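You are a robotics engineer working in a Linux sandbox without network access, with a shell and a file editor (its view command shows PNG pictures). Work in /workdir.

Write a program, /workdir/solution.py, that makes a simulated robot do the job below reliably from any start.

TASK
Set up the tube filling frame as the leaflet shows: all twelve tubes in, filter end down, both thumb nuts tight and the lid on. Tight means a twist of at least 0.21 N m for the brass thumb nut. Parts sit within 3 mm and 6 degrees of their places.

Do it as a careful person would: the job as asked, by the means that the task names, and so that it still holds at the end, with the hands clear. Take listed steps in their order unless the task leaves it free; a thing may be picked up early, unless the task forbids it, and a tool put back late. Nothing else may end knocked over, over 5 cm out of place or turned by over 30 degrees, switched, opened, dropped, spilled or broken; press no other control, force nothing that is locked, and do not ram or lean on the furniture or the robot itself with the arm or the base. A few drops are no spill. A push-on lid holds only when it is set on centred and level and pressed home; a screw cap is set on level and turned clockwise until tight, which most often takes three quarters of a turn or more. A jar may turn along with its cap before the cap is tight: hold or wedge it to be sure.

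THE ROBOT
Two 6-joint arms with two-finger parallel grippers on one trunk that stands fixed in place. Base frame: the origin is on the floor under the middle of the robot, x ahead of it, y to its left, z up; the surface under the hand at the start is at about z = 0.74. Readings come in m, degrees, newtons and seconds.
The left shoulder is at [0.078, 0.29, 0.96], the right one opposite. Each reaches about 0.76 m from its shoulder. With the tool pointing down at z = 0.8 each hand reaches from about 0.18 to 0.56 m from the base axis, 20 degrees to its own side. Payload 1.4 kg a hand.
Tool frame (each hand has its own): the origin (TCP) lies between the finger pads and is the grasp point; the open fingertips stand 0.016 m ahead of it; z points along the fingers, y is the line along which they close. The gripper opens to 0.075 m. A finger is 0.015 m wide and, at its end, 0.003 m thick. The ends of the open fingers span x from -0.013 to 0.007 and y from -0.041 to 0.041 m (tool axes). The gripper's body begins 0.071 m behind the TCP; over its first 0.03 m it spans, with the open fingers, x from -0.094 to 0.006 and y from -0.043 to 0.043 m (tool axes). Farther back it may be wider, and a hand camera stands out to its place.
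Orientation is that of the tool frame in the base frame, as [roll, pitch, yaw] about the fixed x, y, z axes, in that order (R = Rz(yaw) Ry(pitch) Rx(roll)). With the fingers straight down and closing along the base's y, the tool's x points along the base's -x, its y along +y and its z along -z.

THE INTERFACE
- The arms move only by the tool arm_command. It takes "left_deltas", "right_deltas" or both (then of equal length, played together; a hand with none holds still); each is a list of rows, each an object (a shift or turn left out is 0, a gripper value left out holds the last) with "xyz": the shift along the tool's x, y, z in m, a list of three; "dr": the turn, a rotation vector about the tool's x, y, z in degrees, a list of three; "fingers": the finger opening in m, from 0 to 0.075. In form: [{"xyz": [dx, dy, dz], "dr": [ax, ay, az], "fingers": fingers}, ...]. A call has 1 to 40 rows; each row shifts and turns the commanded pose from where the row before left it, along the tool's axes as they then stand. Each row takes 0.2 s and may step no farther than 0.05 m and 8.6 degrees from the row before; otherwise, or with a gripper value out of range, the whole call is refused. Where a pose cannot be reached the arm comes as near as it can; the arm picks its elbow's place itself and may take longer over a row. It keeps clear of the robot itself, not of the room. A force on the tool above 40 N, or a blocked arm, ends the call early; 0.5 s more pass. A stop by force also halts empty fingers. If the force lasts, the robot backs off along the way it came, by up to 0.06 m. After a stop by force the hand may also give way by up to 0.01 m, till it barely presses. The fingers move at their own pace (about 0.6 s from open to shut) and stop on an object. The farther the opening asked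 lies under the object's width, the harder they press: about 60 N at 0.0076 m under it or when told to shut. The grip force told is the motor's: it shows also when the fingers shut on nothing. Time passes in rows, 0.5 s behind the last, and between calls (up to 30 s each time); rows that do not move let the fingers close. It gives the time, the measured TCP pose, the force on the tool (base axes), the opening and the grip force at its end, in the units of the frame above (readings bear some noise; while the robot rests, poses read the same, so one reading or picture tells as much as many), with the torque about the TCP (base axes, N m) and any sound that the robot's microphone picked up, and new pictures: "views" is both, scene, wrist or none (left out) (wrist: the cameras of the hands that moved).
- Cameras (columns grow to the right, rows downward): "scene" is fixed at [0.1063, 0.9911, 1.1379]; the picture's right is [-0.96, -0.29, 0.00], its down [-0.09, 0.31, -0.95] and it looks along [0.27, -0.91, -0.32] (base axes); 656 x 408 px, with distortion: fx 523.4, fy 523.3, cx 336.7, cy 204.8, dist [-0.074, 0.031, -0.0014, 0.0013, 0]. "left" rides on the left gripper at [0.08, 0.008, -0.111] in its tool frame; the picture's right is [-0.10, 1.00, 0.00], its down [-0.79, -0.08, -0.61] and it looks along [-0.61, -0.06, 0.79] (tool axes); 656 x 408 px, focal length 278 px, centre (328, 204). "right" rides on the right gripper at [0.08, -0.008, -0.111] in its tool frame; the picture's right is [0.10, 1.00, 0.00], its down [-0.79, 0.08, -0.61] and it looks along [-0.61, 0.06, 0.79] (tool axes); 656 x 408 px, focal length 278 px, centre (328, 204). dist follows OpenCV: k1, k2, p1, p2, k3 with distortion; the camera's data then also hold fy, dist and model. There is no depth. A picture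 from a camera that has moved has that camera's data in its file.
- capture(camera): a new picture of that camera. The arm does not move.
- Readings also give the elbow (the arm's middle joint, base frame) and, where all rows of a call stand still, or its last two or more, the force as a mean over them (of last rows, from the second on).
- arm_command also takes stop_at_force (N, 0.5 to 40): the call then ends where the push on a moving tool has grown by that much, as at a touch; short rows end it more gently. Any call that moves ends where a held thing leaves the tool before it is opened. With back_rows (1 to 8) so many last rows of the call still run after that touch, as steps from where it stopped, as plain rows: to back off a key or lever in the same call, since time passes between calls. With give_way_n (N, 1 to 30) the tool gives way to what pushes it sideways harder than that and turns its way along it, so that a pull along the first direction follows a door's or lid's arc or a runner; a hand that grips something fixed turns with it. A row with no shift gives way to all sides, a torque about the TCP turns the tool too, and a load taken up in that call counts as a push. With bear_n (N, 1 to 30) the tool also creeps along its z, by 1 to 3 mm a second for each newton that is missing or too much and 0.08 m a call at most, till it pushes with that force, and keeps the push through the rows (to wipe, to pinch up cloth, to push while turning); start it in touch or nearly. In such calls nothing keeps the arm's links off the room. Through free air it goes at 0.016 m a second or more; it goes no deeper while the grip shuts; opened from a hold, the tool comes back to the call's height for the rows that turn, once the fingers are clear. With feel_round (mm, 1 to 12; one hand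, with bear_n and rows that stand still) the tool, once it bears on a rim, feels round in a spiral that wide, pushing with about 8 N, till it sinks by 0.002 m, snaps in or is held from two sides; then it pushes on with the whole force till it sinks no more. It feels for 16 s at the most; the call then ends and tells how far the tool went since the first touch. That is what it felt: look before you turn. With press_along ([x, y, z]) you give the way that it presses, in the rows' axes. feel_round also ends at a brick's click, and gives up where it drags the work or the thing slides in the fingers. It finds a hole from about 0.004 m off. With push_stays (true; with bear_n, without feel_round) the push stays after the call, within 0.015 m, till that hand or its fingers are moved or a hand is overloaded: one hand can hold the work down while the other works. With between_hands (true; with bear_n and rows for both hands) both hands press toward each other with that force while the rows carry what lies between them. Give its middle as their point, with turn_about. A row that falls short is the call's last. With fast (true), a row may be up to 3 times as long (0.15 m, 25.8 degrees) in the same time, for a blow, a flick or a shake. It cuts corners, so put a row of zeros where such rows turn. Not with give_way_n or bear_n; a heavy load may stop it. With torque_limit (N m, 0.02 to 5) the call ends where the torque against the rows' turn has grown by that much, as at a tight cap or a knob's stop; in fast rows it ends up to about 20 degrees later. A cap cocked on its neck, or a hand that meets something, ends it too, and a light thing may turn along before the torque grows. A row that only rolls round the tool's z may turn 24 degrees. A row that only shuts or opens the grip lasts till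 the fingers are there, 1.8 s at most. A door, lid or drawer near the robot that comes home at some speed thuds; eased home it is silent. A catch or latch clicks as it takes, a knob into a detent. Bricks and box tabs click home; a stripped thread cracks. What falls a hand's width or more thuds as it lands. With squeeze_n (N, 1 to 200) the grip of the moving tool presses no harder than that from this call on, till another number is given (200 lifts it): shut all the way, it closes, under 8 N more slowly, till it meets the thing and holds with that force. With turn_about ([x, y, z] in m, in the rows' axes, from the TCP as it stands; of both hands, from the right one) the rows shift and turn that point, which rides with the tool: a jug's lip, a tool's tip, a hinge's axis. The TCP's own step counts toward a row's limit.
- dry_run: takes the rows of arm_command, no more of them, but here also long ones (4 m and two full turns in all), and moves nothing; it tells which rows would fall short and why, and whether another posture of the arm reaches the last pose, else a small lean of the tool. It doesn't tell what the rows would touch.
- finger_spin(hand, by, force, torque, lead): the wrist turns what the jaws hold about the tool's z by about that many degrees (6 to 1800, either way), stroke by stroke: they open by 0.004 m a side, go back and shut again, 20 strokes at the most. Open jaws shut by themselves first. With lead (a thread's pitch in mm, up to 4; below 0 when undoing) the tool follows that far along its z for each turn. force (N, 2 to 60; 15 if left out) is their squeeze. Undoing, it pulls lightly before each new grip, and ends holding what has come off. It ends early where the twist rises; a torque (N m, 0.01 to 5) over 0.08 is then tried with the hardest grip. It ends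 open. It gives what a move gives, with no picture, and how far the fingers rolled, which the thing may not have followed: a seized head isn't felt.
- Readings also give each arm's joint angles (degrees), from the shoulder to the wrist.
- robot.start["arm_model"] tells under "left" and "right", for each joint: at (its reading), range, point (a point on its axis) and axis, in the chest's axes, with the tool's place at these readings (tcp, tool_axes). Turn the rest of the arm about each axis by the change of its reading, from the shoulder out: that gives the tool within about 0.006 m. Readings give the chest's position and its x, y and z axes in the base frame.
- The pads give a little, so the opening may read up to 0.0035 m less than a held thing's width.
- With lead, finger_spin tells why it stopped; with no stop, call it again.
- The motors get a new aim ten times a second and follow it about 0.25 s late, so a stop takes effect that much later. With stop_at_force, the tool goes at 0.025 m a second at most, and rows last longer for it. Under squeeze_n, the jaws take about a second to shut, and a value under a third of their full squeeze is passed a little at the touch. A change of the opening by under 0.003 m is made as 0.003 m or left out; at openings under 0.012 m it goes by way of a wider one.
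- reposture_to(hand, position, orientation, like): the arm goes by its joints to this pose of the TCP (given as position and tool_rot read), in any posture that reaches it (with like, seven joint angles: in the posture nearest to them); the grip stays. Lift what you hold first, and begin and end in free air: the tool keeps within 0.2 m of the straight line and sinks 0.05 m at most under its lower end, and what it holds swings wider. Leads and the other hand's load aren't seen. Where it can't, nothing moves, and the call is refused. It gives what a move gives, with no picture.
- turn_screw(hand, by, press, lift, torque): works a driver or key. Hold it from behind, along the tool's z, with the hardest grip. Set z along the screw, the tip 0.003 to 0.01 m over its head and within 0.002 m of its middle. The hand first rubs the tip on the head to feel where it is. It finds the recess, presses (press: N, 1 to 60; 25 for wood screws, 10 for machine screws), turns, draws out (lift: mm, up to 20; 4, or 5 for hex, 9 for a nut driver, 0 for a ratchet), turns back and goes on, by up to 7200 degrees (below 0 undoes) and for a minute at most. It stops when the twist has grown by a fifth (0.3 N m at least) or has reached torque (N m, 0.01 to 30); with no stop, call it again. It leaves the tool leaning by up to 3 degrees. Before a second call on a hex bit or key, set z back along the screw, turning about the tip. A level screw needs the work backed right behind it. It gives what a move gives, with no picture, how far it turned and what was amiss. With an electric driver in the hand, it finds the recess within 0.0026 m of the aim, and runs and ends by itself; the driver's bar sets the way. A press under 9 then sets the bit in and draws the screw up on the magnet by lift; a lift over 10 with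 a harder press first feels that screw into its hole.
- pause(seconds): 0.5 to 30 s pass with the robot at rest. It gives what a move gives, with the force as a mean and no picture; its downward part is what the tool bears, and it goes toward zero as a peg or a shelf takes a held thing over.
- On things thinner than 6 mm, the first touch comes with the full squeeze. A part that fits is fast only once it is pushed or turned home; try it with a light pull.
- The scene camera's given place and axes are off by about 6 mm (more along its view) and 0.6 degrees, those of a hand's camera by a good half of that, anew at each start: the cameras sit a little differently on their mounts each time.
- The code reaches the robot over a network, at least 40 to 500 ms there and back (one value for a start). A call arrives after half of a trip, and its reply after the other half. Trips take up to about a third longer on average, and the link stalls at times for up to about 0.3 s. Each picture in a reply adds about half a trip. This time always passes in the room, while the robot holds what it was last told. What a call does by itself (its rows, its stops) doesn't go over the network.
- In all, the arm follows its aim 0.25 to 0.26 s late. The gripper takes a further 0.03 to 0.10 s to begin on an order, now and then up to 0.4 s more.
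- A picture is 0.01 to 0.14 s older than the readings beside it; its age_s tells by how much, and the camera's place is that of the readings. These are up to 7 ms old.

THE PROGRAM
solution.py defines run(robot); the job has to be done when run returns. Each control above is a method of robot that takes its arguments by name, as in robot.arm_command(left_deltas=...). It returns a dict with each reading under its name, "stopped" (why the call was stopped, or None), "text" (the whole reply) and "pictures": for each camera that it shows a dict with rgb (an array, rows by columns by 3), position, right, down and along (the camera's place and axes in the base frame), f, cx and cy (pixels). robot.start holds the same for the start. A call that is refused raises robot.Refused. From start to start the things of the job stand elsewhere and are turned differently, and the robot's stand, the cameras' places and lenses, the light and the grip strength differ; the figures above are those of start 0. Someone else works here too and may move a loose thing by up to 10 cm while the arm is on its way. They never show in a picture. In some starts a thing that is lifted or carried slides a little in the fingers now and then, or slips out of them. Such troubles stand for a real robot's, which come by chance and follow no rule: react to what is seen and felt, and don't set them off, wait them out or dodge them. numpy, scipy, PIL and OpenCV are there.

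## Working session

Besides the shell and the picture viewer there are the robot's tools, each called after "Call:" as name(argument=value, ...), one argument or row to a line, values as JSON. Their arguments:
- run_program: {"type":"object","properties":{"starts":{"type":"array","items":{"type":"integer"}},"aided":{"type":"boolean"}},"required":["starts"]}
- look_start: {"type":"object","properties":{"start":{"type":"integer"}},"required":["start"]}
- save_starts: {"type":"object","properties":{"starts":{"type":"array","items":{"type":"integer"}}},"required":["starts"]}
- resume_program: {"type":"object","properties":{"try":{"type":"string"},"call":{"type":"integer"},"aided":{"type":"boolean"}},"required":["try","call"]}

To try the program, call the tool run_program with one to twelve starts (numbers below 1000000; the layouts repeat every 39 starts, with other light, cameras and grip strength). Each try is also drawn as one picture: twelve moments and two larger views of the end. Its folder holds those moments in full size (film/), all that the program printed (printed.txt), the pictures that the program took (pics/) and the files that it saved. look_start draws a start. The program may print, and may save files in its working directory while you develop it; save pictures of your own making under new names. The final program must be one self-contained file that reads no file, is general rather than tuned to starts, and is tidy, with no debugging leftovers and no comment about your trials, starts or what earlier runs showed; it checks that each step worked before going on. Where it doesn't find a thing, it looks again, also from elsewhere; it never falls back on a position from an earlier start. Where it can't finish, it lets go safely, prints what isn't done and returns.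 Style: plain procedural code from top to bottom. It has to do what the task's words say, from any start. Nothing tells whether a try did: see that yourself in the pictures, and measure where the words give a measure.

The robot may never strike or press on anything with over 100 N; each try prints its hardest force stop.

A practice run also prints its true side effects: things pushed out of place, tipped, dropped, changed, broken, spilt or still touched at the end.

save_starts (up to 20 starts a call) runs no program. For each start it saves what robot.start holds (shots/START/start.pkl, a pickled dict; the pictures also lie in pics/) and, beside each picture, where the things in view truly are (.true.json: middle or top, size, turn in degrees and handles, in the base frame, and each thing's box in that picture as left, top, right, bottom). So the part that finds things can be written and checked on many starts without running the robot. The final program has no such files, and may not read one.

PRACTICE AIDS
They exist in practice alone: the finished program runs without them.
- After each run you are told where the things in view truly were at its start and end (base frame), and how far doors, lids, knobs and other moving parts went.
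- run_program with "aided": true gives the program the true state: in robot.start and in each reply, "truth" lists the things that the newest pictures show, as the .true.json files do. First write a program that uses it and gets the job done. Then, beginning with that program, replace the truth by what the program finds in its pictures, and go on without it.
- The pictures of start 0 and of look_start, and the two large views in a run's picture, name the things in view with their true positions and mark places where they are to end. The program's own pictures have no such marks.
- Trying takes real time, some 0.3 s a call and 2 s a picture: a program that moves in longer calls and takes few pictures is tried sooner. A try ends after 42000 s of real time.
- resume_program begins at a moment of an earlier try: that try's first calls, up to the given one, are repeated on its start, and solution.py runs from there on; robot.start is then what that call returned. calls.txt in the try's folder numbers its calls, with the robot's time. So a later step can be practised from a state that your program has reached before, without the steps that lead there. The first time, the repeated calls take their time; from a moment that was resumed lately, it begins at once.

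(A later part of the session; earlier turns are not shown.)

```bash
cd /workdir; cat src/b_see.py
```

```text
# ---------------------------------------------------------------- shapes of the hand and the arm

# z, front edge, back edge and thickness of a finger
FINGER = np.array([(16, 7, -5, 1.4), (-12, 8, -32, 5.9), (-20, 8, -40, 8.7), (-38, 8, -60, 16.2), (-52, 8, -94, 21.9),
                   (-64, 8, -94, 25)])
# opposite corners of the left hand's body, its motor, the wrist, the camera's stalk and the camera
HAND_BOXES = (((-96, -45, -85), (6, 45, -62)), ((-94, -22, -107), (-73, 22, -85)), ((-73, -29, -150), (-15, 29, -85)),
              ((-15, -12, -130), (76, 18, -114)), ((76, -6, -132), (100, 22, -108)))
# link, centre and radius of balls that cover the arm up to the wrist
ARM_BALLS = ([(1, (0, 0, z), 50) for z in (90, 180, 264)] + [(2, (-60, 0, z), 42) for z in (20, 75, 130, 185)]
             + [(3, (0, 0, 0), 42), (3, (0, 0, 74), 38), (3, (-40, 0, 74), 36), (3, (-70, 0, 74), 36)])


def corners(low, high):
    return np.array(list(itertools.product(*zip(low, high))), float)


def hand_pieces(hand, opening):
    """The corners of the hand's convex pieces in the tool frame."""
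    pieces = [corners(*box) for box in HAND_BOXES]
    for side, i in itertools.product((-1, 1), range(len(FINGER) - 1)):
        pieces.append(np.array([(x, side * (opening / 2 + y), z) for z, front, back, thickness in FINGER[i:i + 2]
                                for x in (front, back) for y in (0, thickness)]))
    return np.array(pieces) * (1, SIDE[hand], 1)


def arm_balls(hand, angles):
    frames = link_frames(hand, angles)
    return np.stack([apply(frames[link], centre) for link, centre, _ in ARM_BALLS], -2)


# ---------------------------------------------------------------- pictures


def ramp(values, low, high):
    return np.clip((values - low) / (high - low), 0, 1)


def wood_tone(view, tones):
    """The tone of the table's wood in a picture. A camera's first idea of it comes from the middle of the table."""
    hand, few = view["hand"], tones[::3, ::3].reshape(-1, 3)
    if hand not in S["wood"]:
        points = apply(inverse(view["camera"]), lattice((350, -500, 0), (650, 550, 0), 14))
        index = pixel_index(view, project(view, points))
        S["wood"][hand] = np.median(tones[index][(points[:, 2] > 50) & ~view["mask"][index]], 0)
    for window in (0.11, 0.07, 0.05):
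        wood = (abs(few[:, :2] - S["wood"][hand][:2]).max(1) < window) & (few[:, 2] > 4.2)
        if wood.mean() > 0.03:
            S["wood"][hand] = np.median(few[wood], 0)
    return S["wood"][hand]


def colour_maps(view):
    """How well each pixel fits each colour, judged against the wood of the table."""
    logs = np.log(cv2.GaussianBlur(view["rgb"], (0, 0), 0.7) + 8)
    tones = np.stack([logs[..., 0] - logs[..., 1], logs[..., 1] - logs[..., 2], logs[..., 1]], -1)
    red, yellow, light = np.moveaxis(tones - wood_tone(view, tones), -1, 0)
    blue, cold = ramp(-yellow, 0.38, 0.5), ramp(-red - yellow, 0.16, 0.34)
    glare = ramp(yellow - red, 0.04, 0.16) * ramp(light, 0.2, 0.35)
    brass = np.maximum(ramp(yellow, 0.16, 0.42), glare)
    return np.array([ramp(np.hypot(red, 0.75 * yellow), 0.17, 0.09) * ramp(light, -1.0, -0.7), blue,
                     ramp(red - yellow, 0.25, 0.55), brass, brass * ramp(light, -0.3, 0.05),
                     ramp(red + yellow, 0.1, 0.5), cold * (1 - blue) * ramp(light, -0.65, -0.3),
                     cold * (1 - blue) * ramp(light, -0.9, -0.5),
                     ramp(-light, 0.3, 0.7) * (1 - blue) * ramp(red, 0.25, 0.1), ramp(light, -1.2, 0.8),
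                     np.zeros_like(red)], np.float16)


def project(view, points):
    """Pixels of points given in the camera's frame."""
    return view["focal"] * points[..., :2] / np.maximum(points[..., 2:], 5) + view["centre"]


def robot_mask(view):
    """The pixels that the robot hides, and the picture's border."""
    mask = np.ones(view["rgb"].shape[:2], np.uint8)
    mask[4:-4, 4:-4] = 0
    to_camera = inverse(true_camera(view)[0])
    for hand in SIDE:
        pieces = apply(to_camera @ tool(hand), hand_pieces(hand, S["opening"][hand]))
        for piece in pieces[pieces[..., 2].min(1) > 15]:
            outline = cv2.convexHull(project(view, piece).round().astype(np.int32))
            cv2.fillConvexPoly(mask, outline, 1)
            cv2.polylines(mask, [outline], True, 1, 7)
    other = OTHER[view["hand"]]
    for centre, (_, _, radius) in zip(apply(to_camera, arm_balls(other, S["joints"][other])), ARM_BALLS):
        if centre[2] > 2 * radius:
            cv2.circle(mask, project(view, centre).astype(int), int(view["focal"] * radius / centre[2]), 1, -1)
    return mask > 0


def make_view(hand, picture):
    view = dict(hand=hand, joints=S["joints"][hand], rgb=picture["rgb"].astype(np.float32), focal=picture["f"],
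                centre=np.array([picture["cx"], picture["cy"]]) - 0.5, weights={}, shares={})
    note_camera(view)
    view["mask"] = robot_mask(view)
    view["maps"] = colour_maps(view)
    return view


def note_camera(view):
    view["camera"], view["play"] = true_camera(view)[0], S["arms"][ARM_SLOT[view["hand"]]][PLAY].copy()


def pixel_index(view, pixels):
    rows, columns = view["mask"].shape
    return (pixels[..., 1] + 0.5).astype(int).clip(0, rows - 1), (pixels[..., 0] + 0.5).astype(int).clip(0, columns - 1)


def edge_table(part):
    """Rows of point, tangent, the two faces' normals, outward direction, colour, solid, edge number and spacing."""
    rows, up, number = [], np.array([0.0, 0, 1]), itertools.count()

    def add(points, tangent, first, second, outward, colour, solid):
        columns = [np.broadcast_to(v, points.shape) for v in (points, tangent, first, second, outward)]
        tail = (colour, solid, next(number), length(points[1] - points[0]))
        rows.append(np.c_[np.hstack(columns), np.tile(tail, (len(points), 1))])

    def circle(count):
        angles = np.arange(count) * 2 * np.pi / count
        return np.c_[np.cos(angles), np.sin(angles), np.zeros(count)]

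    for solid, (form, colour, x, y, half_x, half_y, bottom, top) in enumerate(SOLIDS[part]):
        centre, half = np.array([x, y, (bottom + top) / 2]), np.array([half_x, half_y, (top - bottom) / 2])
        if form == "rod":
            rim = circle(28 if half_x > 6 else 16)
            for end in (up, -up):
                add(centre + (rim + end) * half, np.cross(up, rim), end, rim, end + rim, colour, solid)
            continue
        for axis, a, b in itertools.product(range(3), (-1, 1), (-1, 1)):
            along, first, second = np.eye(3)[axis], a * np.eye(3)[(axis + 1) % 3], b * np.eye(3)[(axis + 2) % 3]
            count = int(half[axis] / 2.8)
            outer = form != "wall" or (first + second)[:2] @ (x, y) > 0
            if count > 1 and outer and (form == "box" or (first + second)[2] > 0):
                steps = (np.arange(count)[:, None] + 0.5) * 2 / count - 1
                faces = (first, second, first + second) if form == "box" else (up, 0, first + second - up)
                add(centre + (first + second + steps * along) * half, along, *faces, colour, solid)
    for x, y, radius, z in HOLES.get(part, ()):
        add((x, y, z) + radius * circle(16), np.cross(up, circle(16)), up, 0, -circle(16), ANY if radius > 6 else LIGHT, 0)
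    return np.vstack(rows)


def face_table(part):
    """Ten planes round each solid, a little wider than it is."""
    angles = np.arange(8) * np.pi / 4
    normals = np.r_[np.c_[np.cos(angles), np.sin(angles), np.zeros(8)], [(0, 0, 1), (0, 0, -1)]]
    offsets = []
    for form, _, x, y, half_x, half_y, bottom, top in SOLIDS[part]:
        width = np.full(8, half_x) if form == "rod" else abs(normals[:8, :2]) @ (half_x, half_y)
        offsets.append(np.r_[width + 1.2 + normals[:8, :2] @ (x, y), top, -bottom])
    return normals, np.array(offsets)


EDGES = {part: edge_table(part) for part in SOLIDS}
FACES = {part: face_table(part) for part in SOLIDS}


def occluders(camera):
    """The faces of all solids in the camera's frame, and whose they are."""
    normals, offsets, owners = [np.zeros((0, 10, 3))], [np.zeros((0, 10))], []
    for name in S["pose"]:
        pose = inverse(camera) @ where(name)
        turned, distances = FACES[kind(name)][0] @ pose[:3, :3].T, FACES[kind(name)][1]
        normals.append(np.broadcast_to(turned, distances.shape + (3,)))
        offsets.append(distances + turned @ pose[:3, 3])
        owners += [10 * PARTS.index(name) + solid for solid in range(len(distances))]
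    return np.concatenate(normals), np.concatenate(offsets), np.array(owners, int)


def hidden(blockers, points, owners):
    normals, offsets, others = blockers
    slopes = normals @ points.T
    crossings = offsets[..., None] / np.where(abs(slopes) < 1e-9, 1e-9, slopes)
    enter = np.where(slopes < 0, crossings, 0).max(1)
    leave = np.where(slopes > 0, crossings, np.inf).min(1)
    return ((enter < leave) & (enter < 1 - 1.5 / length(points)) & (others[:, None] != owners)).any(0)


def edge_rows(name, eye):
    """The rows of the edge table that show from a point, and the flanks of round solids; for a hand, its fingers."""
    if name in SIDE:
        zs = np.arange(10.0, -50, -1.5)
        ys = S["opening"][name] / 2 + np.interp(-zs, -FINGER[:, 0], FINGER[:, 3])
        return np.array([(8, side * y, z, 0, side * rise, -1.5, *[0, side, 0] * 3, BLACK, 0, side * (9 - z // 20), 1.5)
                         for y, z, rise in zip(ys, zs, np.gradient(ys)) for side in (-1, 1)])
    table = EDGES[kind(name)].copy()
    if name == "pad" and S["parent"][name] in SIDE:
        table[:, 1] *= S["opening"][S["parent"][name]] / 56
    if S["parent"][name] is not None:
        table[table[:, 15] == PALE, 15] = PAPER
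    if name == "tray":
        table = table[(table[:, 15] != ANY) | (length(eye - table[:, :3]) < 200)]
    facing = (unit(eye - table[:, :3])[:, None] * table[:, 6:12].reshape(-1, 2, 3)).sum(2)
    mirroring = (table[:, 15] == BLUE) & (facing.max(1) < 0.3)
    rows = [table[((facing > 0.08).sum(1) == 1) & ~mirroring]]
    for solid, (form, colour, x, y, radius, _, bottom, top) in enumerate(SOLIDS[kind(name)]):
        offset = eye[:2] - (x, y)
        if form == "rod" and length(offset) > radius + 25:
            zs = np.arange(bottom + 3, top - 1, 4)
            for side in (-1, 1):
                angle = np.arctan2(offset[1], offset[0]) + side * np.arccos(radius / length(offset))
                out = (np.cos(angle), np.sin(angle), 0)
                row = np.tile((x + radius * out[0], y + radius * out[1], 0, 0, 0, 1, *out * 3, colour, solid,
                               40 + 2 * solid + (side > 0), 0), (len(zs), 1))
                row[:, 2], row[:, 18] = zs, 4 * np.cos(np.arctan2(eye[2] - zs, length(offset)))
                rows.append(row)
    return np.vstack(rows)


def outline(view, name, pose, blockers):
    """The visible edge points of a part whose pose is given in the camera's frame."""
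    eye = inverse(pose)[:3, 3]
    table = edge_rows(name, eye)
    points = apply(pose, table[:, :3])
    if name not in SIDE:
        seen = (points[:, 2] > 45) & ~view["mask"][pixel_index(view, project(view, points))]
        seen[seen] = ~hidden(blockers, points[seen], 10 * PARTS.index(name) + table[seen, 16])
        table, points = table[seen], points[seen]
    planes = np.cross(table[:, 3:6], table[:, :3] - eye)
    planes *= np.sign((planes * table[:, 12:15]).sum(1))[:, None]
    normals = planes @ pose[:2, :3].T
    scale = view["focal"] / points[:, 2]
    slopes = planes * (scale / (length(normals) + 1e-9))[:, None]
    return dict(local=table[:, :3], points=points, pixels=project(view, points), normals=unit(normals), scale=scale,
                slopes=np.c_[np.cross(table[:, :3], slopes), slopes], colour=table[:, 15].astype(int),
                edge=table[:, 17].astype(int), weight=np.minimum(1, table[:, 18] * scale / 3))


def sample(image, pixels):
    pixels = pixels.astype(np.float32)
    return cv2.remap(image, pixels[..., 0], pixels[..., 1], cv2.INTER_CUBIC, borderMode=cv2.BORDER_REPLICATE)


def find_edges(view, line, reach):
    """How far along its normal each edge point has a step from its colour, and whether it has one."""
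    steps = np.arange(-reach - 2, reach + 2.01, 0.5)
    pixels = line["pixels"][:, None] + steps[:, None] * line["normals"][:, None]
    along = line["normals"][:, None, ::-1] * (-0.8, 0.8)
    profile = np.mean([sample(view["rgb"], pixels + k * along) for k in (-1, 0, 1)], 0).clip(0, 255)
    linear = (profile / 255) ** 2.2
    slope = length(linear[:, 4:-2] - linear[:, 2:-4])
    contrast = length(profile[:, 6:-2] - profile[:, 2:-6])
    colour = view["maps"][(line["colour"][:, None], *pixel_index(view, pixels))]
    fall = np.where(line["colour"][:, None] == ANY, 0.3, colour[:, :-8] - colour[:, 8:])
    fall = np.maximum(fall, 0.15 * colour[:, :-8] * (line["colour"][:, None] == PAPER))
    peak = (slope[:, 1:-1] >= slope[:, 2:]) & (slope[:, 1:-1] > slope[:, :-2]) & (contrast > 10) & (fall > 0.05)
    score = peak * np.minimum(contrast, 60) * np.minimum(fall, 0.5) * np.exp(-(steps[4:-4] / reach) ** 2)
    rows, best = np.arange(len(score)), score.argmax(1)
    before, middle, after = (slope[rows, best + k] for k in range(3))
    offsets = steps[4:-4][best] + 0.25 * (before - after) / np.minimum(before - 2 * middle + after, -1e-9)
    found = score.max(1) > 0
    return np.where(found, offsets, 0), found


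def relative(view, name):
    """A part's pose in the camera's frame, and how that depends on the filter's state."""
    camera, camera_jacobian = true_camera(view)
    pose, jacobian = where_with_jacobian(name)
    return inverse(camera) @ pose, adjoint(inverse(pose)) @ (jacobian - camera_jacobian)


def coarse_step(view, lines, pose, covariance):
    """The likely shift of a part that lays its outlines best on its colours."""
    line = {key: np.concatenate([each[key] for each in lines]) for key in ("points", "normals", "colour")}
    chosen = np.flatnonzero(line["colour"] != ANY)
    chosen = chosen[::max(1, len(chosen) // 110)]
    if len(chosen) < 6:
        return np.zeros(6)
    points, normals, colour = (line[key][chosen] for key in ("points", "normals", "colour"))
    local = apply(inverse(pose), points)
    motions = np.array([np.cross(axis, local) for axis in np.eye(3)] + [axis + 0 * local for axis in np.eye(3)])
    values, vectors = np.linalg.eigh(covariance)
    factor = vectors * np.sqrt(np.maximum(values, 0))
    motions = (factor.T @ (motions @ pose[:3, :3].T).reshape(6, -1)).astype(np.float32)
    random = np.random.default_rng(0)
    tries = np.r_[np.zeros((1, 6)), random.normal(size=(1500, 6)) * 1.2]
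    for width in (0.5, 0.35, 0.22, 0.14, 0.09, 0.05, 0.03):
        pixels = project(view, points + (tries.astype(np.float32) @ motions).reshape(len(tries), -1, 3))
        inside, outside = (view["maps"][(colour, *pixel_index(view, pixels + k * normals))] for k in (-1.6, 1.6))
        score = np.where(colour == LIGHT, 0.3 + 1.5 * (inside - outside), inside * (1 - 0.7 * outside))
        score = np.where(view["mask"][pixel_index(view, pixels)], 0.35, score).mean(1) - 0.004 * (tries ** 2).sum(1)
        best = tries[np.argsort(-score)[:12]]
        tries = np.r_[best, np.repeat(best, 25, 0) + random.normal(size=(300, 6)) * width]
    return factor @ best[0]


def match(view, name, pose, covariance, step, blockers, reaches):
    """Lay a part's edges on those in the picture. Gives its shift, what that tells, and the share that fits."""
    for reach in reaches:
        line = outline(view, name, pose @ to_pose(step), blockers)
        if line["weight"].sum() < 5:
            return step, None, 0.0
        offsets, found = find_edges(view, line, reach)
        found &= (line["colour"] != ANY) | (reach < 5)
        slopes, errors, start = line["slopes"], offsets, step
        members = line["edge"] == np.unique(line["edge"])[:, None]
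        firmness = 1 / (0.2 ** 2 + (0.15 * line["scale"].mean()) ** 2)
        for tolerance in (reach / 2, reach / 3, reach / 4):
            weights = found * line["weight"] / 0.4 ** 2 / (1 + (errors / tolerance) ** 2) ** 2
            sums = (members * weights) @ slopes
            weighted = slopes.T * weights - (sums.T / (members @ weights + firmness)) @ (members * weights)
            information = weighted @ slopes
            step = covariance @ np.linalg.solve(np.eye(6) + information @ covariance,
                                                weighted @ (offsets + slopes @ start))
            errors = offsets - slopes @ (step - start)
    return step, information, fitting_share(line, found & (abs(errors) < 1.0))


def fitting_share(line, fitting):
    """The share of a part's edges that fit; low also where those fail that hold it against one way of sliding."""
    weights = line["weight"] * np.where(line["colour"] == ANY, 0.5, 1)
    slopes = line["slopes"][:, 2:5] * (1 / 80, 1, 1) / line["scale"][:, None]
    kept, whole = (2 * np.eye(3) + (slopes.T * each) @ slopes for each in (weights * fitting, weights))
    return min(weights @ fitting / weights.sum(), 1.6 * np.linalg.eigvals(np.linalg.solve(whole, kept)).real.min())


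def fit(view, name, needed=0.6, search=False):
    """Correct the filter by one part in one picture. Gives the share of its edges that fit, None if it is hidden."""
    camera = true_camera(view)[0]
    pose, jacobian = relative(view, name)
    covariance = jacobian @ S["cov"] @ jacobian.T
    blockers = occluders(camera)
    line = outline(view, name, pose, blockers)
    view["weights"][name] = line["weight"].sum()
    if view["weights"][name] < 7:
        return None
    step, reaches = np.zeros(6), (3.5, 2.5, 2)
    if name in SIDE:
        reaches = (18, 12, 7, 4, 2.5)
    elif search or np.percentile(((line["slopes"] @ covariance) * line["slopes"]).sum(1), 80) > 1.6 ** 2:
        lines = [outline(view, each, inverse(camera) @ where(each), blockers) for each in family(name)]
        step, reaches = coarse_step(view, lines, pose, covariance), (6, 5, 4, 3, 2)
        blockers = occluders(camera @ pose @ inverse(pose @ to_pose(step)))
    step, information, share = match(view, name, pose, covariance, step, blockers, reaches)
    precision = np.linalg.inv(covariance + 1e-12 * np.eye(6))
    if share < needed or step @ precision @ step > 40:
        return min(share, needed - 0.01)
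    cross = S["cov"] @ jacobian.T
    shrink(cross, covariance, information)
    goal = pose @ to_pose(step)
    for _ in range(1 if length(step[3:]) < 2 else 3):
        correct(cross @ precision @ to_step(inverse(relative(view, name)[0]) @ goal))
    S["fits"][id(view), name] = (goal, information, precision @ step)
    return share


def shrink(cross, covariance, information):
    S["cov"] -= cross @ np.linalg.solve(np.eye(6) + information @ covariance, information) @ cross.T
    S["cov"] = (S["cov"] + S["cov"].T) / 2


def revisit(view):
    """Give the filter the play that the arm had in an earlier picture."""
    age_filter(view["hand"], np.inf)
    S["arms"][ARM_SLOT[view["hand"]]][PLAY] = view["play"]


def solve_afresh(views, prior, play):
    """Run the filter anew over the fits made so far, about its present estimate, to rid it of early mistakes."""
    S["cov"][:] = 0
    S["cov"][:60, :60] = prior["cov"][:60, :60]
    for name in children(None):
        pose = where(name)
        set_pose(name, None, flat(pose[0, 3], pose[1, 3], heading(pose)), on_table(10, 30))
        for child in children(name):
            loosen(child, spread((0.3, 0.3, 1), 0.3))
    change = np.r_[prior["arms"] - S["arms"], np.zeros(6 * len(PARTS))]
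    for view in views:
        slot = np.arange(60)[ARM_SLOT[view["hand"]]][PLAY]
        S["arms"][slot] = change[slot] = S["cov"][slot] = S["cov"][:, slot] = 0
        S["cov"][slot, slot] = (play * PLAY_SPREAD) ** 2
        for name in PARTS:
            if (id(view), name) in S["fits"]:
                goal, information, pull = S["fits"][id(view), name]
                pose, jacobian = relative(view, name)
                cross = S["cov"] @ jacobian.T
                miss = pull + information @ (to_step(inverse(pose) @ goal) - jacobian @ change)
                change += cross @ np.linalg.solve(np.eye(6) + information @ jacobian @ cross, miss)
                shrink(cross, jacobian @ cross, information)
    correct(change)


def remember():
    return {key: S[key].copy() for key in ("arms", "cov", "pose", "parent", "fits")}


def probes(name):
    """Points on a standing part's colour, and points round it (x, y, outward x and y, near and far height)."""
    _, colour, _, _, half_x, half_y, bottom, top = SOLIDS[kind(name)][0]
    xs, ys = (np.linspace(-1, 1, 2 + int(h / 12)) * max(0.62 * h, h - 6) if h > 5 else [0] for h in (half_x, half_y))
    inside = [(x, y, top - 1) for x in xs for y in ys]
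    if top - bottom > 40:
        inside += [(0, 0, z) for z in np.linspace(5, top - 12, 6)]
    around = [(x, k * (half_y + 7), 0, k, 0, top) for x in xs for k in (-1, 1)]
    around += [(k * (half_x + 7), y, k, 0, 0, top) for y in ys for k in (-1, 1)]
    return colour, np.array(inside), np.array(around)


def tube_probes(places, gaps):
    return (PALE, np.array([(x, y, z) for x, y in places for z in (45, 70, 98)]),
            np.array([(x, y, 0, 0, 60, 60) for x, y in gaps]))


def known_pixels(view, skip):
    """The pixels that the robot or parts other than these hide."""
    mask = view["mask"].astype(np.uint8)
    to_camera = inverse(true_camera(view)[0])
    for name in S["pose"]:
        for _, _, x, y, half_x, half_y, bottom, top in SOLIDS[kind(name)] if name not in skip else ():
            box = corners((x - half_x, y - half_y, bottom), (x + half_x, y + half_y, top))
            box = apply(to_camera @ where(name), box)
            if box[:, 2].min() > 20:
                hull = cv2.convexHull(project(view, box).round().astype(np.int32))
                cv2.fillConvexPoly(mask, hull, 1)
                cv2.polylines(mask, [hull], True, 1, 2)
    return mask > 0


def colour_score(views, masks, tries, colour, inside, around, wood_share=0.0):
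    """How well parts at these places (x, y, yaw) agree with the colours of the pictures."""
    poses, sums = flat(*tries.T).astype(np.float32), np.zeros((4, len(tries)))
    backs = inverse(poses)
    for view, mask in zip(views, masks):
        seen_from = inverse(view["camera"]).astype(np.float32) @ poses
        facing = ((apply(backs, view["camera"][:3, 3])[:, None, :2] - around[:, :2]) * around[:, 2:4]).sum(2) > 0
        ring = np.dstack([np.tile(around[:, :2], (len(tries), 1, 1)), np.where(facing, around[:, 4], around[:, 5])])
        on, off = (pixel_index(view, project(view, apply(seen_from, points))) for points in (inside, ring))
        clear = (1 - view["maps"][colour][off]) * (1 - wood_share + wood_share * view["maps"][WOOD][off])
        weight = np.minimum(1, 400 / length(seen_from[:, :3, 3])) ** 3
        sums += weight * np.array([(view["maps"][colour][on] * ~mask[on]).mean(1), (~mask[on]).mean(1),
                                   (clear * ~mask[off]).mean(1), (~mask[off]).mean(1)])
    return sums[0] / (sums[1] + 0.4 * np.maximum(1 - sums[1], 0.3)) * (sums[2] + 0.06) / (sums[3] + 0.1)


def candidates(views, name, near, radius):
    """Likely poses of a part on the table by its colour, best first. The rack is known by its tubes."""
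    if name == "rack" and not children(name):
        return []
    if name == "rack":
        places = np.array([S["pose"][tube][:2, 3] for tube in children(name)])
        pattern = tube_probes(places, [(x, y) for x in (-112, -96, -64, -32, 0, 32, 64, 96, 112) for y in (-18, 18)])
    else:
        pattern = probes(name) + (0.6,)
    masks, spots = [known_pixels(view, family(name)) for view in views], []
    for view, mask in zip(views, masks):
        camera, (rows, columns) = view["camera"], np.nonzero((view["maps"][pattern[0]] > 0.6) & ~mask)
        rays = np.c_[(np.c_[columns, rows] - view["centre"]) / view["focal"], np.ones(len(rows))] @ camera[:3, :3].T
        hits = camera[:2, 3] + rays[:, :2] * (camera[2, 3] - pattern[1][:, 2].mean()) / np.maximum(-rays[:, 2:], 1e-3)
        spots.append(hits[(length(hits - near) < radius) & (length(hits - camera[:2, 3]) < 2.2 * camera[2, 3])])
    spots = np.vstack(spots)
    if S["inland"] is not None:
        spots = spots[S["inland"][cells(spots)] > (0 if name == "rack" else -35)]
    spots = np.unique((spots / 4).round() @ (1, 1j)) * 4
    if len(spots) < 4:
        return []
    random = S["random"]
    spots = np.c_[spots.real, spots.imag, np.zeros(len(spots))]
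    if name == "rack":
        single = tube_probes([(0, 0)], [(-11, 0), (11, 0), (0, -11), (0, 11)])
        spots = spots[np.argsort(-colour_score(views, masks, spots, *single))[:80]]
    tries = spots[random.integers(len(spots), size=8000)] + random.uniform(-np.pi, np.pi, (8000, 1)) * (0, 0, 1)
    if name == "rack":
        tries[:, :2] = (flat(*tries.T) @ shift(*-places[random.integers(len(places), size=8000)].T))[:, :2, 3]
    for width in (12, 8, 5, 3, 2, 1, 0):
        score = colour_score(views, masks, tries, *pattern)
        order, best = np.argsort(-score), []
        while len(order) and len(best) < 8:
            best.append(order[0])
            order = order[length(tries[order, :2] - tries[order[0], :2]) > 25]
        result = [flat(*tries[i]) for i in best if score[i] > max(0.35, 0.8 * score.max())]
        noise = random.normal(size=(60 * len(best), 3)) * (width, width, width / 70)
        tries = np.r_[tries[best], np.repeat(tries[best], 60, 0) + noise]
    if name == "rack" and result:
        result[1:1] = [result[0] @ shift(x) for x in (-32, 32, -64, 64)]
    return result[:7 if name == "rack" else 3]


def detect(views, name, near=(520, 50), radius=720, tipped=()):
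    """Search pictures for a part on the table, upright or tipped in one of these ways, and take it into the filter."""
    best = (0, remember())
    if name == "rack" and name not in S["pose"]:
        set_pose(name, None, flat(-2000, 0), on_table(1, 1))
        for tube, (x, y) in zip(TUBES, RACK_HOLES):
            set_pose(tube, name, where(name) @ shift(x, y, 6), spread((0.3, 0.3, 1), 0.3))
    prepared = remember()
    for rest, pose in itertools.product([np.eye(4), *tipped], candidates(views, name, near, radius)):
        lying = rest[2, 2] < 1
        if lying and best[0] > 0.85:
            break
        set_pose(name, None, pose @ rest, on_table(12 if lying else 3, 6 if len(views) == 1 else 4))
        nearest = sorted(views, key=lambda view: length(view["camera"][:3, 3] - pose[:3, 3]))
        shares = []
        for view in nearest:
            if len(views) > 1:
                revisit(view)
            shares += [fit(view, member) for member in family(name)[::-1]]
        share = np.mean([each for each in shares if each is not None] or [0]) - 0.05 * lying
        if share > max(best[0], 0.7 if name == "rack" else 0.78 if len(views) == 1 else 0.55):
            best = (share, remember())
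        S.update({key: value.copy() for key, value in prepared.items()})
    S.update(best[1])
    return best[0]
```

```bash
cd /workdir; cat src/c_space.py; awk 'length>120{print FILENAME":"FNR": "length}' src/*.py
```

```text
# ---------------------------------------------------------------- free space

CELL, GRID_CORNER, GRID_SHAPE = 2.0, np.array([-100.0, -800.0]), (550, 850)
GRID = np.dstack([*(GRID_CORNER[:, None, None] + CELL * np.indices(GRID_SHAPE)), np.zeros(GRID_SHAPE)])
# margins sideways and upward: for grasps, for narrow ways, for wide ways, and round the centres of the arm's balls
MARGINS = ((4, 0.9), (12, 12), (24, 25), (56, 55))
SMALL_PARTS_TOP = 60
HAND_BALLS = np.array([(-44, 0, -120, 45), (-45, 0, -60, 68), (-12, 0, -10, 45), (45, 0, -120, 25), (88, 0, -120, 25)])
BALL_RADII = np.r_[[radius for _, _, radius in ARM_BALLS], HAND_BALLS[:, 3]]


def cells(points):
    index = ((points[..., :2] - GRID_CORNER) / CELL + 0.5).astype(int)
    return index[..., 0].clip(0, GRID_SHAPE[0] - 1), index[..., 1].clip(0, GRID_SHAPE[1] - 1)


def distance_from(mask):
    return CELL * cv2.distanceTransform((~mask).astype(np.uint8), cv2.DIST_L2, 5)


def lattice(low, high, spacing):
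    """Points on the faces of a box."""
    axes = [np.linspace(a, b, int(np.ceil((b - a) / spacing)) + 1) for a, b in zip(low, high)]
    points = np.stack(np.meshgrid(*axes), -1).reshape(-1, 3)
    return points[((points == low) | (points == high)).any(1)]


def solid_points(solid):
    form, _, x, y, half_x, half_y, bottom, top = solid
    if form != "rod":
        return lattice((x - half_x, y - half_y, bottom), (x + half_x, y + half_y, top), 14)
    return np.array([(x + half_x * np.cos(a), y + half_y * np.sin(a), z) for a in np.arange(12) * np.pi / 6
                     for z in np.linspace(bottom, top, 4)])


PART_POINTS = {part: [solid_points(solid) for solid in solids] for part, solids in SOLIDS.items()}
BODY_POINTS = np.vstack([lattice(low, high, 11) for low, high in HAND_BOXES])
FINGER_POINTS = np.array([(x, y, z) for z in (16, 12, 8, 3, -2, -8, -14, -21, -29, -37, -45, -53, -61)
                          for front, back, thickness in [[np.interp(-z, -FINGER[:, 0], row) for row in FINGER.T[1:]]]
                          for x in np.linspace(back, front, 2 + int((front - back) / 9)) for y in (0, thickness)])


def hand_points(hand, opening):
    finger = FINGER_POINTS + (0, opening / 2, 0)
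    return np.vstack([finger, finger * (1, -1, 1), BODY_POINTS * (1, SIDE[hand], 1)])


def part_points(name):
    """Points on a part and on all that it carries, in its own frame."""
    return np.vstack(PART_POINTS[kind(name)] + [apply(S["pose"][child], part_points(child)) for child in children(name)])


def carrier(name):
    """The hand that carries a part, or None."""
    return name if name is None or name in SIDE else carrier(S["parent"][name])


def part_heights(names):
    heights = np.zeros(GRID_SHAPE, np.float32)
    shapes = [apply(where(name), points) for name in names for points in PART_POINTS[kind(name)]]
    for points in sorted(shapes, key=lambda shape: shape[:, 2].max()):
        hull = cv2.convexHull(((points[:, :2] - GRID_CORNER)[:, ::-1] * 16 / CELL).round().astype(np.int32))
        cv2.fillConvexPoly(heights, hull, float(points[:, 2].max()), shift=4)
    return heights


def standing(skip=()):
    return [name for name in S["pose"] if carrier(name) is None and name not in skip]


def with_robot(heights):
    x, y = GRID[..., 0], GRID[..., 1]
    return np.where(x > 170, heights, np.where((x < 100) & (abs(y) < 70), 900, 150)).astype(np.float32)


def map_table(views):
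    """Find the bare table by its wood. What stands behind it is taken to be tall, the more so the farther back."""
    votes, chances = np.zeros((2,) + GRID_SHAPE)
    for view in views:
        points = apply(inverse(view["camera"]), GRID)
        index = pixel_index(view, project(view, points))
        seen = (points[..., 2] > 50) & (length(points) < 2.8 * view["camera"][2, 3]) & ~known_pixels(view, ())[index]
        votes += seen & (view["maps"][WOOD][index] > 0.6)
        chances += seen
    wood = (votes > 0.3 * chances) | (distance_from(part_heights(standing()) > 0) < 12)
    wood = distance_from(distance_from(distance_from(wood) > 3) > 12) < 9
    contours = cv2.findContours(wood.astype(np.uint8), cv2.RETR_EXTERNAL, cv2.CHAIN_APPROX_NONE)[0]
    bare = cv2.fillPoly(np.zeros(GRID_SHAPE, np.uint8), [max(contours, key=cv2.contourArea)], 1) > 0
    behind = ~bare & (bare.cumsum(0) > 0)
    aside = ~bare.any(0)
    heights = np.where(behind, np.minimum(100 + 2.5 * distance_from(~behind), 300), 110 * aside)
    S.update(ground=with_robot(heights), inland=distance_from(~bare) - distance_from(bare), chances=chances)


def obstacles(skip=()):
    """For each margin, the height that a point has to keep."""
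    heights, maps, reached = np.maximum(S["ground"], part_heights(standing(skip))), [], 0
    disc = np.hypot(*np.indices((5, 5)) - 2) < 2.3
    for sideways, upward in MARGINS:
        heights, reached = cv2.dilate(heights, disc.astype(np.uint8), iterations=(sideways - reached) // 4), sideways
        maps.append(np.maximum(heights, SMALL_PARTS_TOP * (sideways == 24)) + upward)
    return maps


def balls(hand, angles):
    centres = [arm_balls(hand, angles), apply(link_frames(hand, angles)[6], HAND_BALLS[:, :3])]
    return apply(stand_error(hand), np.concatenate(centres, -2))


def tool_poses(hand, angles):
    return stand_error(hand) @ link_frames(hand, angles)[6]


def angles_now(hand):
    return true_joints(hand, tool(hand))


def crowding(hand, angles, points, maps, level):
    """For rows of joint angles, how many of these tool points and of the arm's balls come too near to things."""
    places = apply(tool_poses(hand, angles).astype(np.float32), points)
    centres = balls(hand, angles)[:, :len(ARM_BALLS)]
    lower = np.where((points[:, 2] < -10) & (level == 0), 4, 0)
    at_shoulder = (length(places[..., :2] - SHOULDER[hand][:2, 3]) < 95) & (places[..., 2] < 290)
    return ((at_shoulder | (places[..., 2] - lower < maps[level][cells(places)])).sum(1)
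            + (centres[..., 2] < maps[3][cells(centres)]).sum(1))


def arm_gap(hand, angles):
    """For rows of joint angles, the gap to the other arm and to what that carries."""
    other = OTHER[hand]
    held = [apply(where(name), part_points(name)[::9]) for name in children(other)]
    centres = np.vstack([balls(other, angles_now(other))] + held)
    radii = np.r_[BALL_RADII, np.zeros(len(centres) - len(BALL_RADII))]
    return (length(balls(hand, angles)[:, :, None] - centres) - BALL_RADII[:, None] - radii).min((1, 2))


def line(start, end, step=3 * DEG):
    return np.linspace(start, end, 2 + int(abs(end - start).max() / step))


def straight(hand, start, end):
    """Joint angles along a straight way of the tool."""
    step = to_step(inverse(start) @ end)
    count = 2 + int(length(step[3:]) / 8 + length(step[:3]) / (3 * DEG))
    return true_joints(hand, np.array([start @ to_pose(share * step) for share in np.linspace(0, 1, count)]))


def way_out(hand, pose, points, maps, level):
    """The way from a pose up into free air, as joint angles.

    Where it has to, it bends toward the shoulder or back along the fingers.
    """
    rises, room = np.arange(0, 240, 8), min(0, joint_room(hand, true_joints(hand, pose)))
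    rooms = (room - 0.2 * DEG, max(room - 2.5 * DEG, -3.5 * DEG))
    backs = unit(np.array([SHOULDER[hand][:2, 3] - pose[:2, 3], -pose[:2, 2]]))
    bends = ((0, 0), (0.25, 40), (0.25, 16), (0.7, 40), (0.7, 16), (1.5, 40), (0.7, 0), (0.7, 72))
    for least_room, back, (slope, knee) in itertools.product(rooms, backs, bends):
        angles = true_joints(hand, shift(*np.outer(back, slope * np.maximum(rises - knee, 0)), rises) @ pose)
        angles = angles[np.cumprod(joint_room(hand, angles) > least_room) > 0]
        free = np.flatnonzero(crowding(hand, angles, points, maps, level) == 0)
        if len(free) and not (slope and crowding(hand, angles[1 + knee // 8:free[0] + 1], points, maps, 0).any()):
            return angles[:free[0] + 1]
    return None


def connect(hand, start, end, points, maps, level):
    """Legs in joint space from one free posture to another, found by growing a random tree from each."""
    least_gap = min(60, *arm_gap(hand, np.array([start, end])) - 1)

    def free(first, second):
        angles = line(first, second, 2 * DEG)
        return all((crowding(hand, some, points, maps, level) == 0).all() and (arm_gap(hand, some) > least_gap).all()
                   for some in (angles[::-5], angles))

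    def nearest(tree, angles):
        return tree[length((np.array([way[-1] for way in tree]) - angles) * (1, 1, 1, 0.6, 0.5, 0.3)).argmin()]

    trees, random = ([[start]], [[end]]), np.random.default_rng(0)
    way = [start, end] if free(start, end) else None
    for attempt in range(0 if way else 900):
        target = start + random.uniform(-0.2, 1.2) * (end - start) + random.normal((0, -0.4, 0, 0, 0, 0), 0.3)
        target[3] = np.pi - random.uniform(-10, 55) * DEG - target[1] - target[2]
        branch = nearest(trees[attempt % 2], target)
        target = branch[-1] + (target - branch[-1]) * min(1, random.uniform(0.1, 0.9) / length(target - branch[-1]))
        if joint_room(hand, target) > 0 and free(branch[-1], target):
            trees[attempt % 2].append(branch + [target])
            other = nearest(trees[1 - attempt % 2], target)
            if free(target, other[-1]):
                way = (branch + [target] + other[::-1])[::-1 if attempt % 2 else 1]
                break
    legs = []
    while way and len(way) > 1:
        last = next((i for i in range(len(way) - 1, 1, -1) if free(way[0], way[i])), 1)
        legs, way = legs + [line(way[0], way[last])], way[last:]
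    return legs


def ways(hand, poses, opening):
    """For wide margins and then for narrow ones: the ways out of these poses, with what is needed to join them."""
    maps = obstacles()
    held = [apply(S["pose"][name], part_points(name)) for name in children(hand)]
    points = np.vstack([hand_points(hand, opening)] + held)
    for level in (2, 1):
        legs = [way_out(hand, pose, points, maps, level) for pose in poses]
        if all(leg is not None for leg in legs):
            yield legs, (points, maps, level)


def above(hand, pose, opening):
    """The nearest pose in free air over this one."""
    for (leg,), _ in ways(hand, [pose], opening):
        return tool_poses(hand, leg[-1])
    raise RuntimeError(f"no free air over the {hand} hand's goal")


def route(hand, goal, opening):
    """Legs in joint space that take the hand and its load out, across and down to a pose."""
    for (out, back), space in ways(hand, (tool(hand), goal), opening):
        across = connect(hand, out[-1], back[-1], *space)
        if across:
            return [out] + across + [back[::-1]]
    raise RuntimeError(f"no free way for the {hand} hand")


src/b_see.py:139: 123
src/c_space.py:50: 121
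src/e_plan.py:59: 121
src/e_plan.py:179: 125
src/e_plan.py:207: 122
src/e_plan.py:338: 122
src/e_plan.py:387: 121
src/f_watch.py:80: 124
```

```bash
cd /workdir/dev; export PYTHONPATH=.:$PYTHONPATH; cp -r ../src /tmp/src_before_tidy; cat ed.py; python3 - <<'E'
import re,ast
src=open('main.py').read()
tree=ast.parse(src)
names=[]
for n in tree.body:
    if isinstance(n,ast.FunctionDef): names.append(n.name)
    elif isinstance(n,ast.Assign):
        for t in n.targets:
            for x in ast.walk(t):
                if isinstance(x,ast.Name): names.append(x.id)
used={}
for x in ast.walk(tree):
    if isinstance(x,ast.Name) and isinstance(x.ctx,ast.Load): used[x.id]=used.get(x.id,0)+1
print('unused',[n for n in names if n not in used])
# unused args / locals
for f in ast.walk(tree):
    if isinstance(f,ast.FunctionDef):
        loads={x.id for x in ast.walk(f) if isinstance(x,ast.Name) and isinstance(x.ctx,ast.Load)}
        stores={x.id for x in ast.walk(f) if isinstance(x,ast.Name) and isinstance(x.ctx,ast.Store)}|{a.arg for a in f.args.args}
        u=[s for s in stores-loads if s!='_']
        if u: print(f.name,u)
keys=set(re.findall(r'S\["(\w+)"\]',src));print(keys)
E
grep -n "chances\|joints_for\|m\.wrap" *.py | grep -v "^main" | cut -c1-80 | head -40; python3 -c "import pyflakes" ; python3 -c "import pycodestyle"
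```

```text
import re
def sub(f,a,b):
    p='/workdir/src/'+f;s=open(p).read();assert s.count(a)==1,(f,s.count(a),a);open(p,'w').write(s.replace(a,b))
def fn(f,name,new):
    """replace a whole top-level function"""
    p='/workdir/src/'+f;s=open(p).read();k=re.search(r'^def '+name+r'\(.*?(?=^\S|\Z)',s[:],re.S|re.M) if 0 else None
    i=s.index('\ndef '+name+'(')+1;j=re.compile(r'\n\n\n(?=\S)|\n*\Z').search(s,i)
    open(p,'w').write(s[:i]+new.strip('\n')+s[j.start():] if new.strip() else s[:i]+s[j.end():])
unused ['wrap', 'joints_for', 'run']
{'opening', 'posture', 'inland', 'last', 'mount', 'reply', 'parent', 'bias', 'ground', 'arms', 'failures', 'robot', 'joints', 'slack', 'wood', 'aim', 'random', 'lead', 'doubted', 'pose', 'fits', 'hold', 'cov'}
harness.py:16:    S=m.S;return {k:(S[k].astype(np.float32) if k=='cov' else S[k]
harness.py:38:        mt(v);np.savez_compressed('table.npz',**{k:m.S[k].astype(n
harness.py:90:        m.drive(hand,np.array([m.S['joints'][hand] if a==1 else q,
harness.py:91:        out.append(f"{np.degrees(m.wrap(m.heading(t0)-m.heading(m.Traceback (most recent call last):
  File "<string>", line 1, in <module>
    import pyflakes
ModuleNotFoundError: No module named 'pyflakes'
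Traceback (most recent call last):
  File "<string>", line 1, in <module>
    import pycodestyle
ModuleNotFoundError: No module named 'pycodestyle'
```

```bash
cd /workdir/dev; export PYTHONPATH=.:$PYTHONPATH; cat sim.py | head -80; cat t81.py; grep -n "chances" *.py | cut -c1-100
```

```text
"""kinematic dry run of the whole job on a saved survey"""
import sys,build
from dbg import *
from mock import Mock
import types,traceback
def first(run):
    import glob,os
    c=sorted(int(os.path.basename(f)[:-4]) for f in glob.glob(f'/workdir/runs/{run}/ck/*.pkl'))
    return f'ck/{c[0]}.pkl' if c else 'end.pkl'
def dry(run,verbose=0,mutate=None):
    loadstate(run,first(run));label=mutate() if mutate else run;m.S.update(lead={},hold={},failures=[],posture=(None,np.zeros(6)));R=Mock(m,0);S=m.S;S.update(robot=R,doubted=set(),last={},random=np.random.default_rng(0))
    for h in m.SIDE:
        P=m.link_frames(h,S['joints'][h])[6];R.r[h+'_position']=list((P[:3,3]+(0,0,740))/1000);R.r[h+'_tool_rot']=list(m.Rotation.from_matrix(P[:3,:3]).as_euler('xyz',degrees=True));R.r[h+'_opening']=0;R.r[h+'_torque']=[0,0,.5]
    m.FRICTION[:]=0;m.STIFFNESS[:]=10**8;m.note_readings(R.r);S['aim']=dict(S['joints']);S['bias']={h:np.zeros(6) for h in m.SIDE};S['slack']={h:np.zeros(6) for h in m.SIDE}
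    log=[];m.print=lambda *a:log.append('RETRY('+str(a[1])+')')
    m.make_view=lambda h,p:dict(hand=h)
    def observe(v): v.update(shown=set(m.PARTS),hidden=set());S['doubted'].clear();return v
    m.observe=observe
    def grip(h,n,f=0): R.r[h+'_opening']=m.WIDTH[m.kind(n)]/1000;S['opening'][h]=m.WIDTH[m.kind(n)]
    m.grip=grip
    def wrap(name,f):
        o=ORIG.setdefault(name,getattr(m,name))
        def g(*a,**k):
            r=o(*a,**k);t=f(r,*a)
            if t: log.append(t)
            return r
        setattr(m,name,g)
    wrap('draw_in',lambda r,n:f'draw{m.length((m.where(n)-m.SHOULDER["right"])[:2,3]):.0f}')
    sf=ORIG.setdefault('set_fingers',m.set_fingers)
    m.set_fingers=lambda h,o,*a,**k:sf(h,12 if o==0 and k.get('squeeze_n')==200 else o,*a,**k)
    wrap('tow',lambda r,n,p,w,pa:f'tow:{n}{len(pa)*12-12}')
    wrap('put_on_table',lambda r,h,n,*a:f'stage:{h[0]}{n}')
    wrap('put_in_frame',lambda r,h,n:r and m.kind(n)!='tube' and f'{h[0]}:{n}'+(f'(drop{S["drop"]:.0f})' if S.get("drop") else ''))
    o=ORIG.setdefault('let_go',m.let_go)
    def let_go(h,n,par,pose,dev): S['drop']=max(0,round(m.where(n)[2,3]-pose[2,3]));return o(h,n,par,pose,dev)
    m.let_go=let_go
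    t=time.time();ims=[topview(label)];ok=True
    try:
        m.persist(m.station_base);log.append(f'st{m.station_costs(m.where("base")[None])[0]:.1f}');b=m.where('base');ims=None
        for n in ['pad','block']+['tube']*12+m.SLEEVES+['tray']+m.NUTS+['lid']:
            m.persist(m.advance,m.next_tube() if n=='tube' else n)
            for k in m.NUTS if n=='nut 2' else ():
                h,poses=m.stroke_plan(k)[1:];log.append(h and f'{h[0]}{len(poses)}');m.persist(m.tighten,k)
        for h in m.SIDE: m.withdraw(h)
    except Exception as e:
        ok=False;log.append(f'FAIL {n if "n" in dir() else ""} {e}')
        if verbose or not isinstance(e,RuntimeError): traceback.print_exc()
    print(label,f'{time.time()-t:.0f}s {__import__("resource").getrusage(0).ru_maxrss>>10}M {R.calls}c',' '.join(map(str,log)),flush=True)
    fin=topview(label);pickle.dump({k:v for k,v in S.items() if k!='robot'},open('/tmp/simend.pkl','wb'));b=m.where('base');loadstate(run,first(run));mutate and mutate()
    return topview(label,[('base',b,(255,255,255))]) if ok else fin
ORIG={}
if __name__=='__main__':
    mont([dry(r,len(sys.argv)==2) for r in sys.argv[1:]],2,'/workdir/v/m.png')
"""surveys replayed, with optional gains: t81.py r,g,b RUN.."""
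import sys,sv,io,contextlib
from dbg import *
g=np.array(list(map(float,sys.argv[1].split(','))));ir=cv2.imread
cv2.imread=lambda f:np.clip(ir(f)*g[::-1],0,255).astype(np.uint8)
for r in sys.argv[2:]:
    loadstate(r,'snap/017.pkl');ref={n:m.where(n)[:2,3] for n in m.PARTS[:10] if n in m.S['pose']}
    with contextlib.redirect_stdout(io.StringIO()): sv.replay(r)
    d={n:min(m.length(m.where(n)[:2,3]-p) for k,p in ref.items() if m.kind(k)==m.kind(n)) for n in ref if n in m.S['pose']}
    print(r[9:],sys.argv[1],'missing',m.missing(),f'worst {max(d.values()):.0f}',max(d,key=d.get),flush=True)
harness.py:16:    S=m.S;return {k:(S[k].astype(np.float32) if k=='cov' else S[k]) for k in S if k no
harness.py:38:        mt(v);np.savez_compressed('table.npz',**{k:m.S[k].astype(np.float16) for k in(
main.py:927:    votes, chances = np.zeros((2,) + GRID_SHAPE)
main.py:933:        chances += seen
main.py:934:    wood = (votes > 0.3 * chances) | (distance_from(part_heights(standing()) > 0) < 12)
main.py:941:    S.update(ground=with_robot(heights), inland=distance_from(~bare) - distance_from(bar
```

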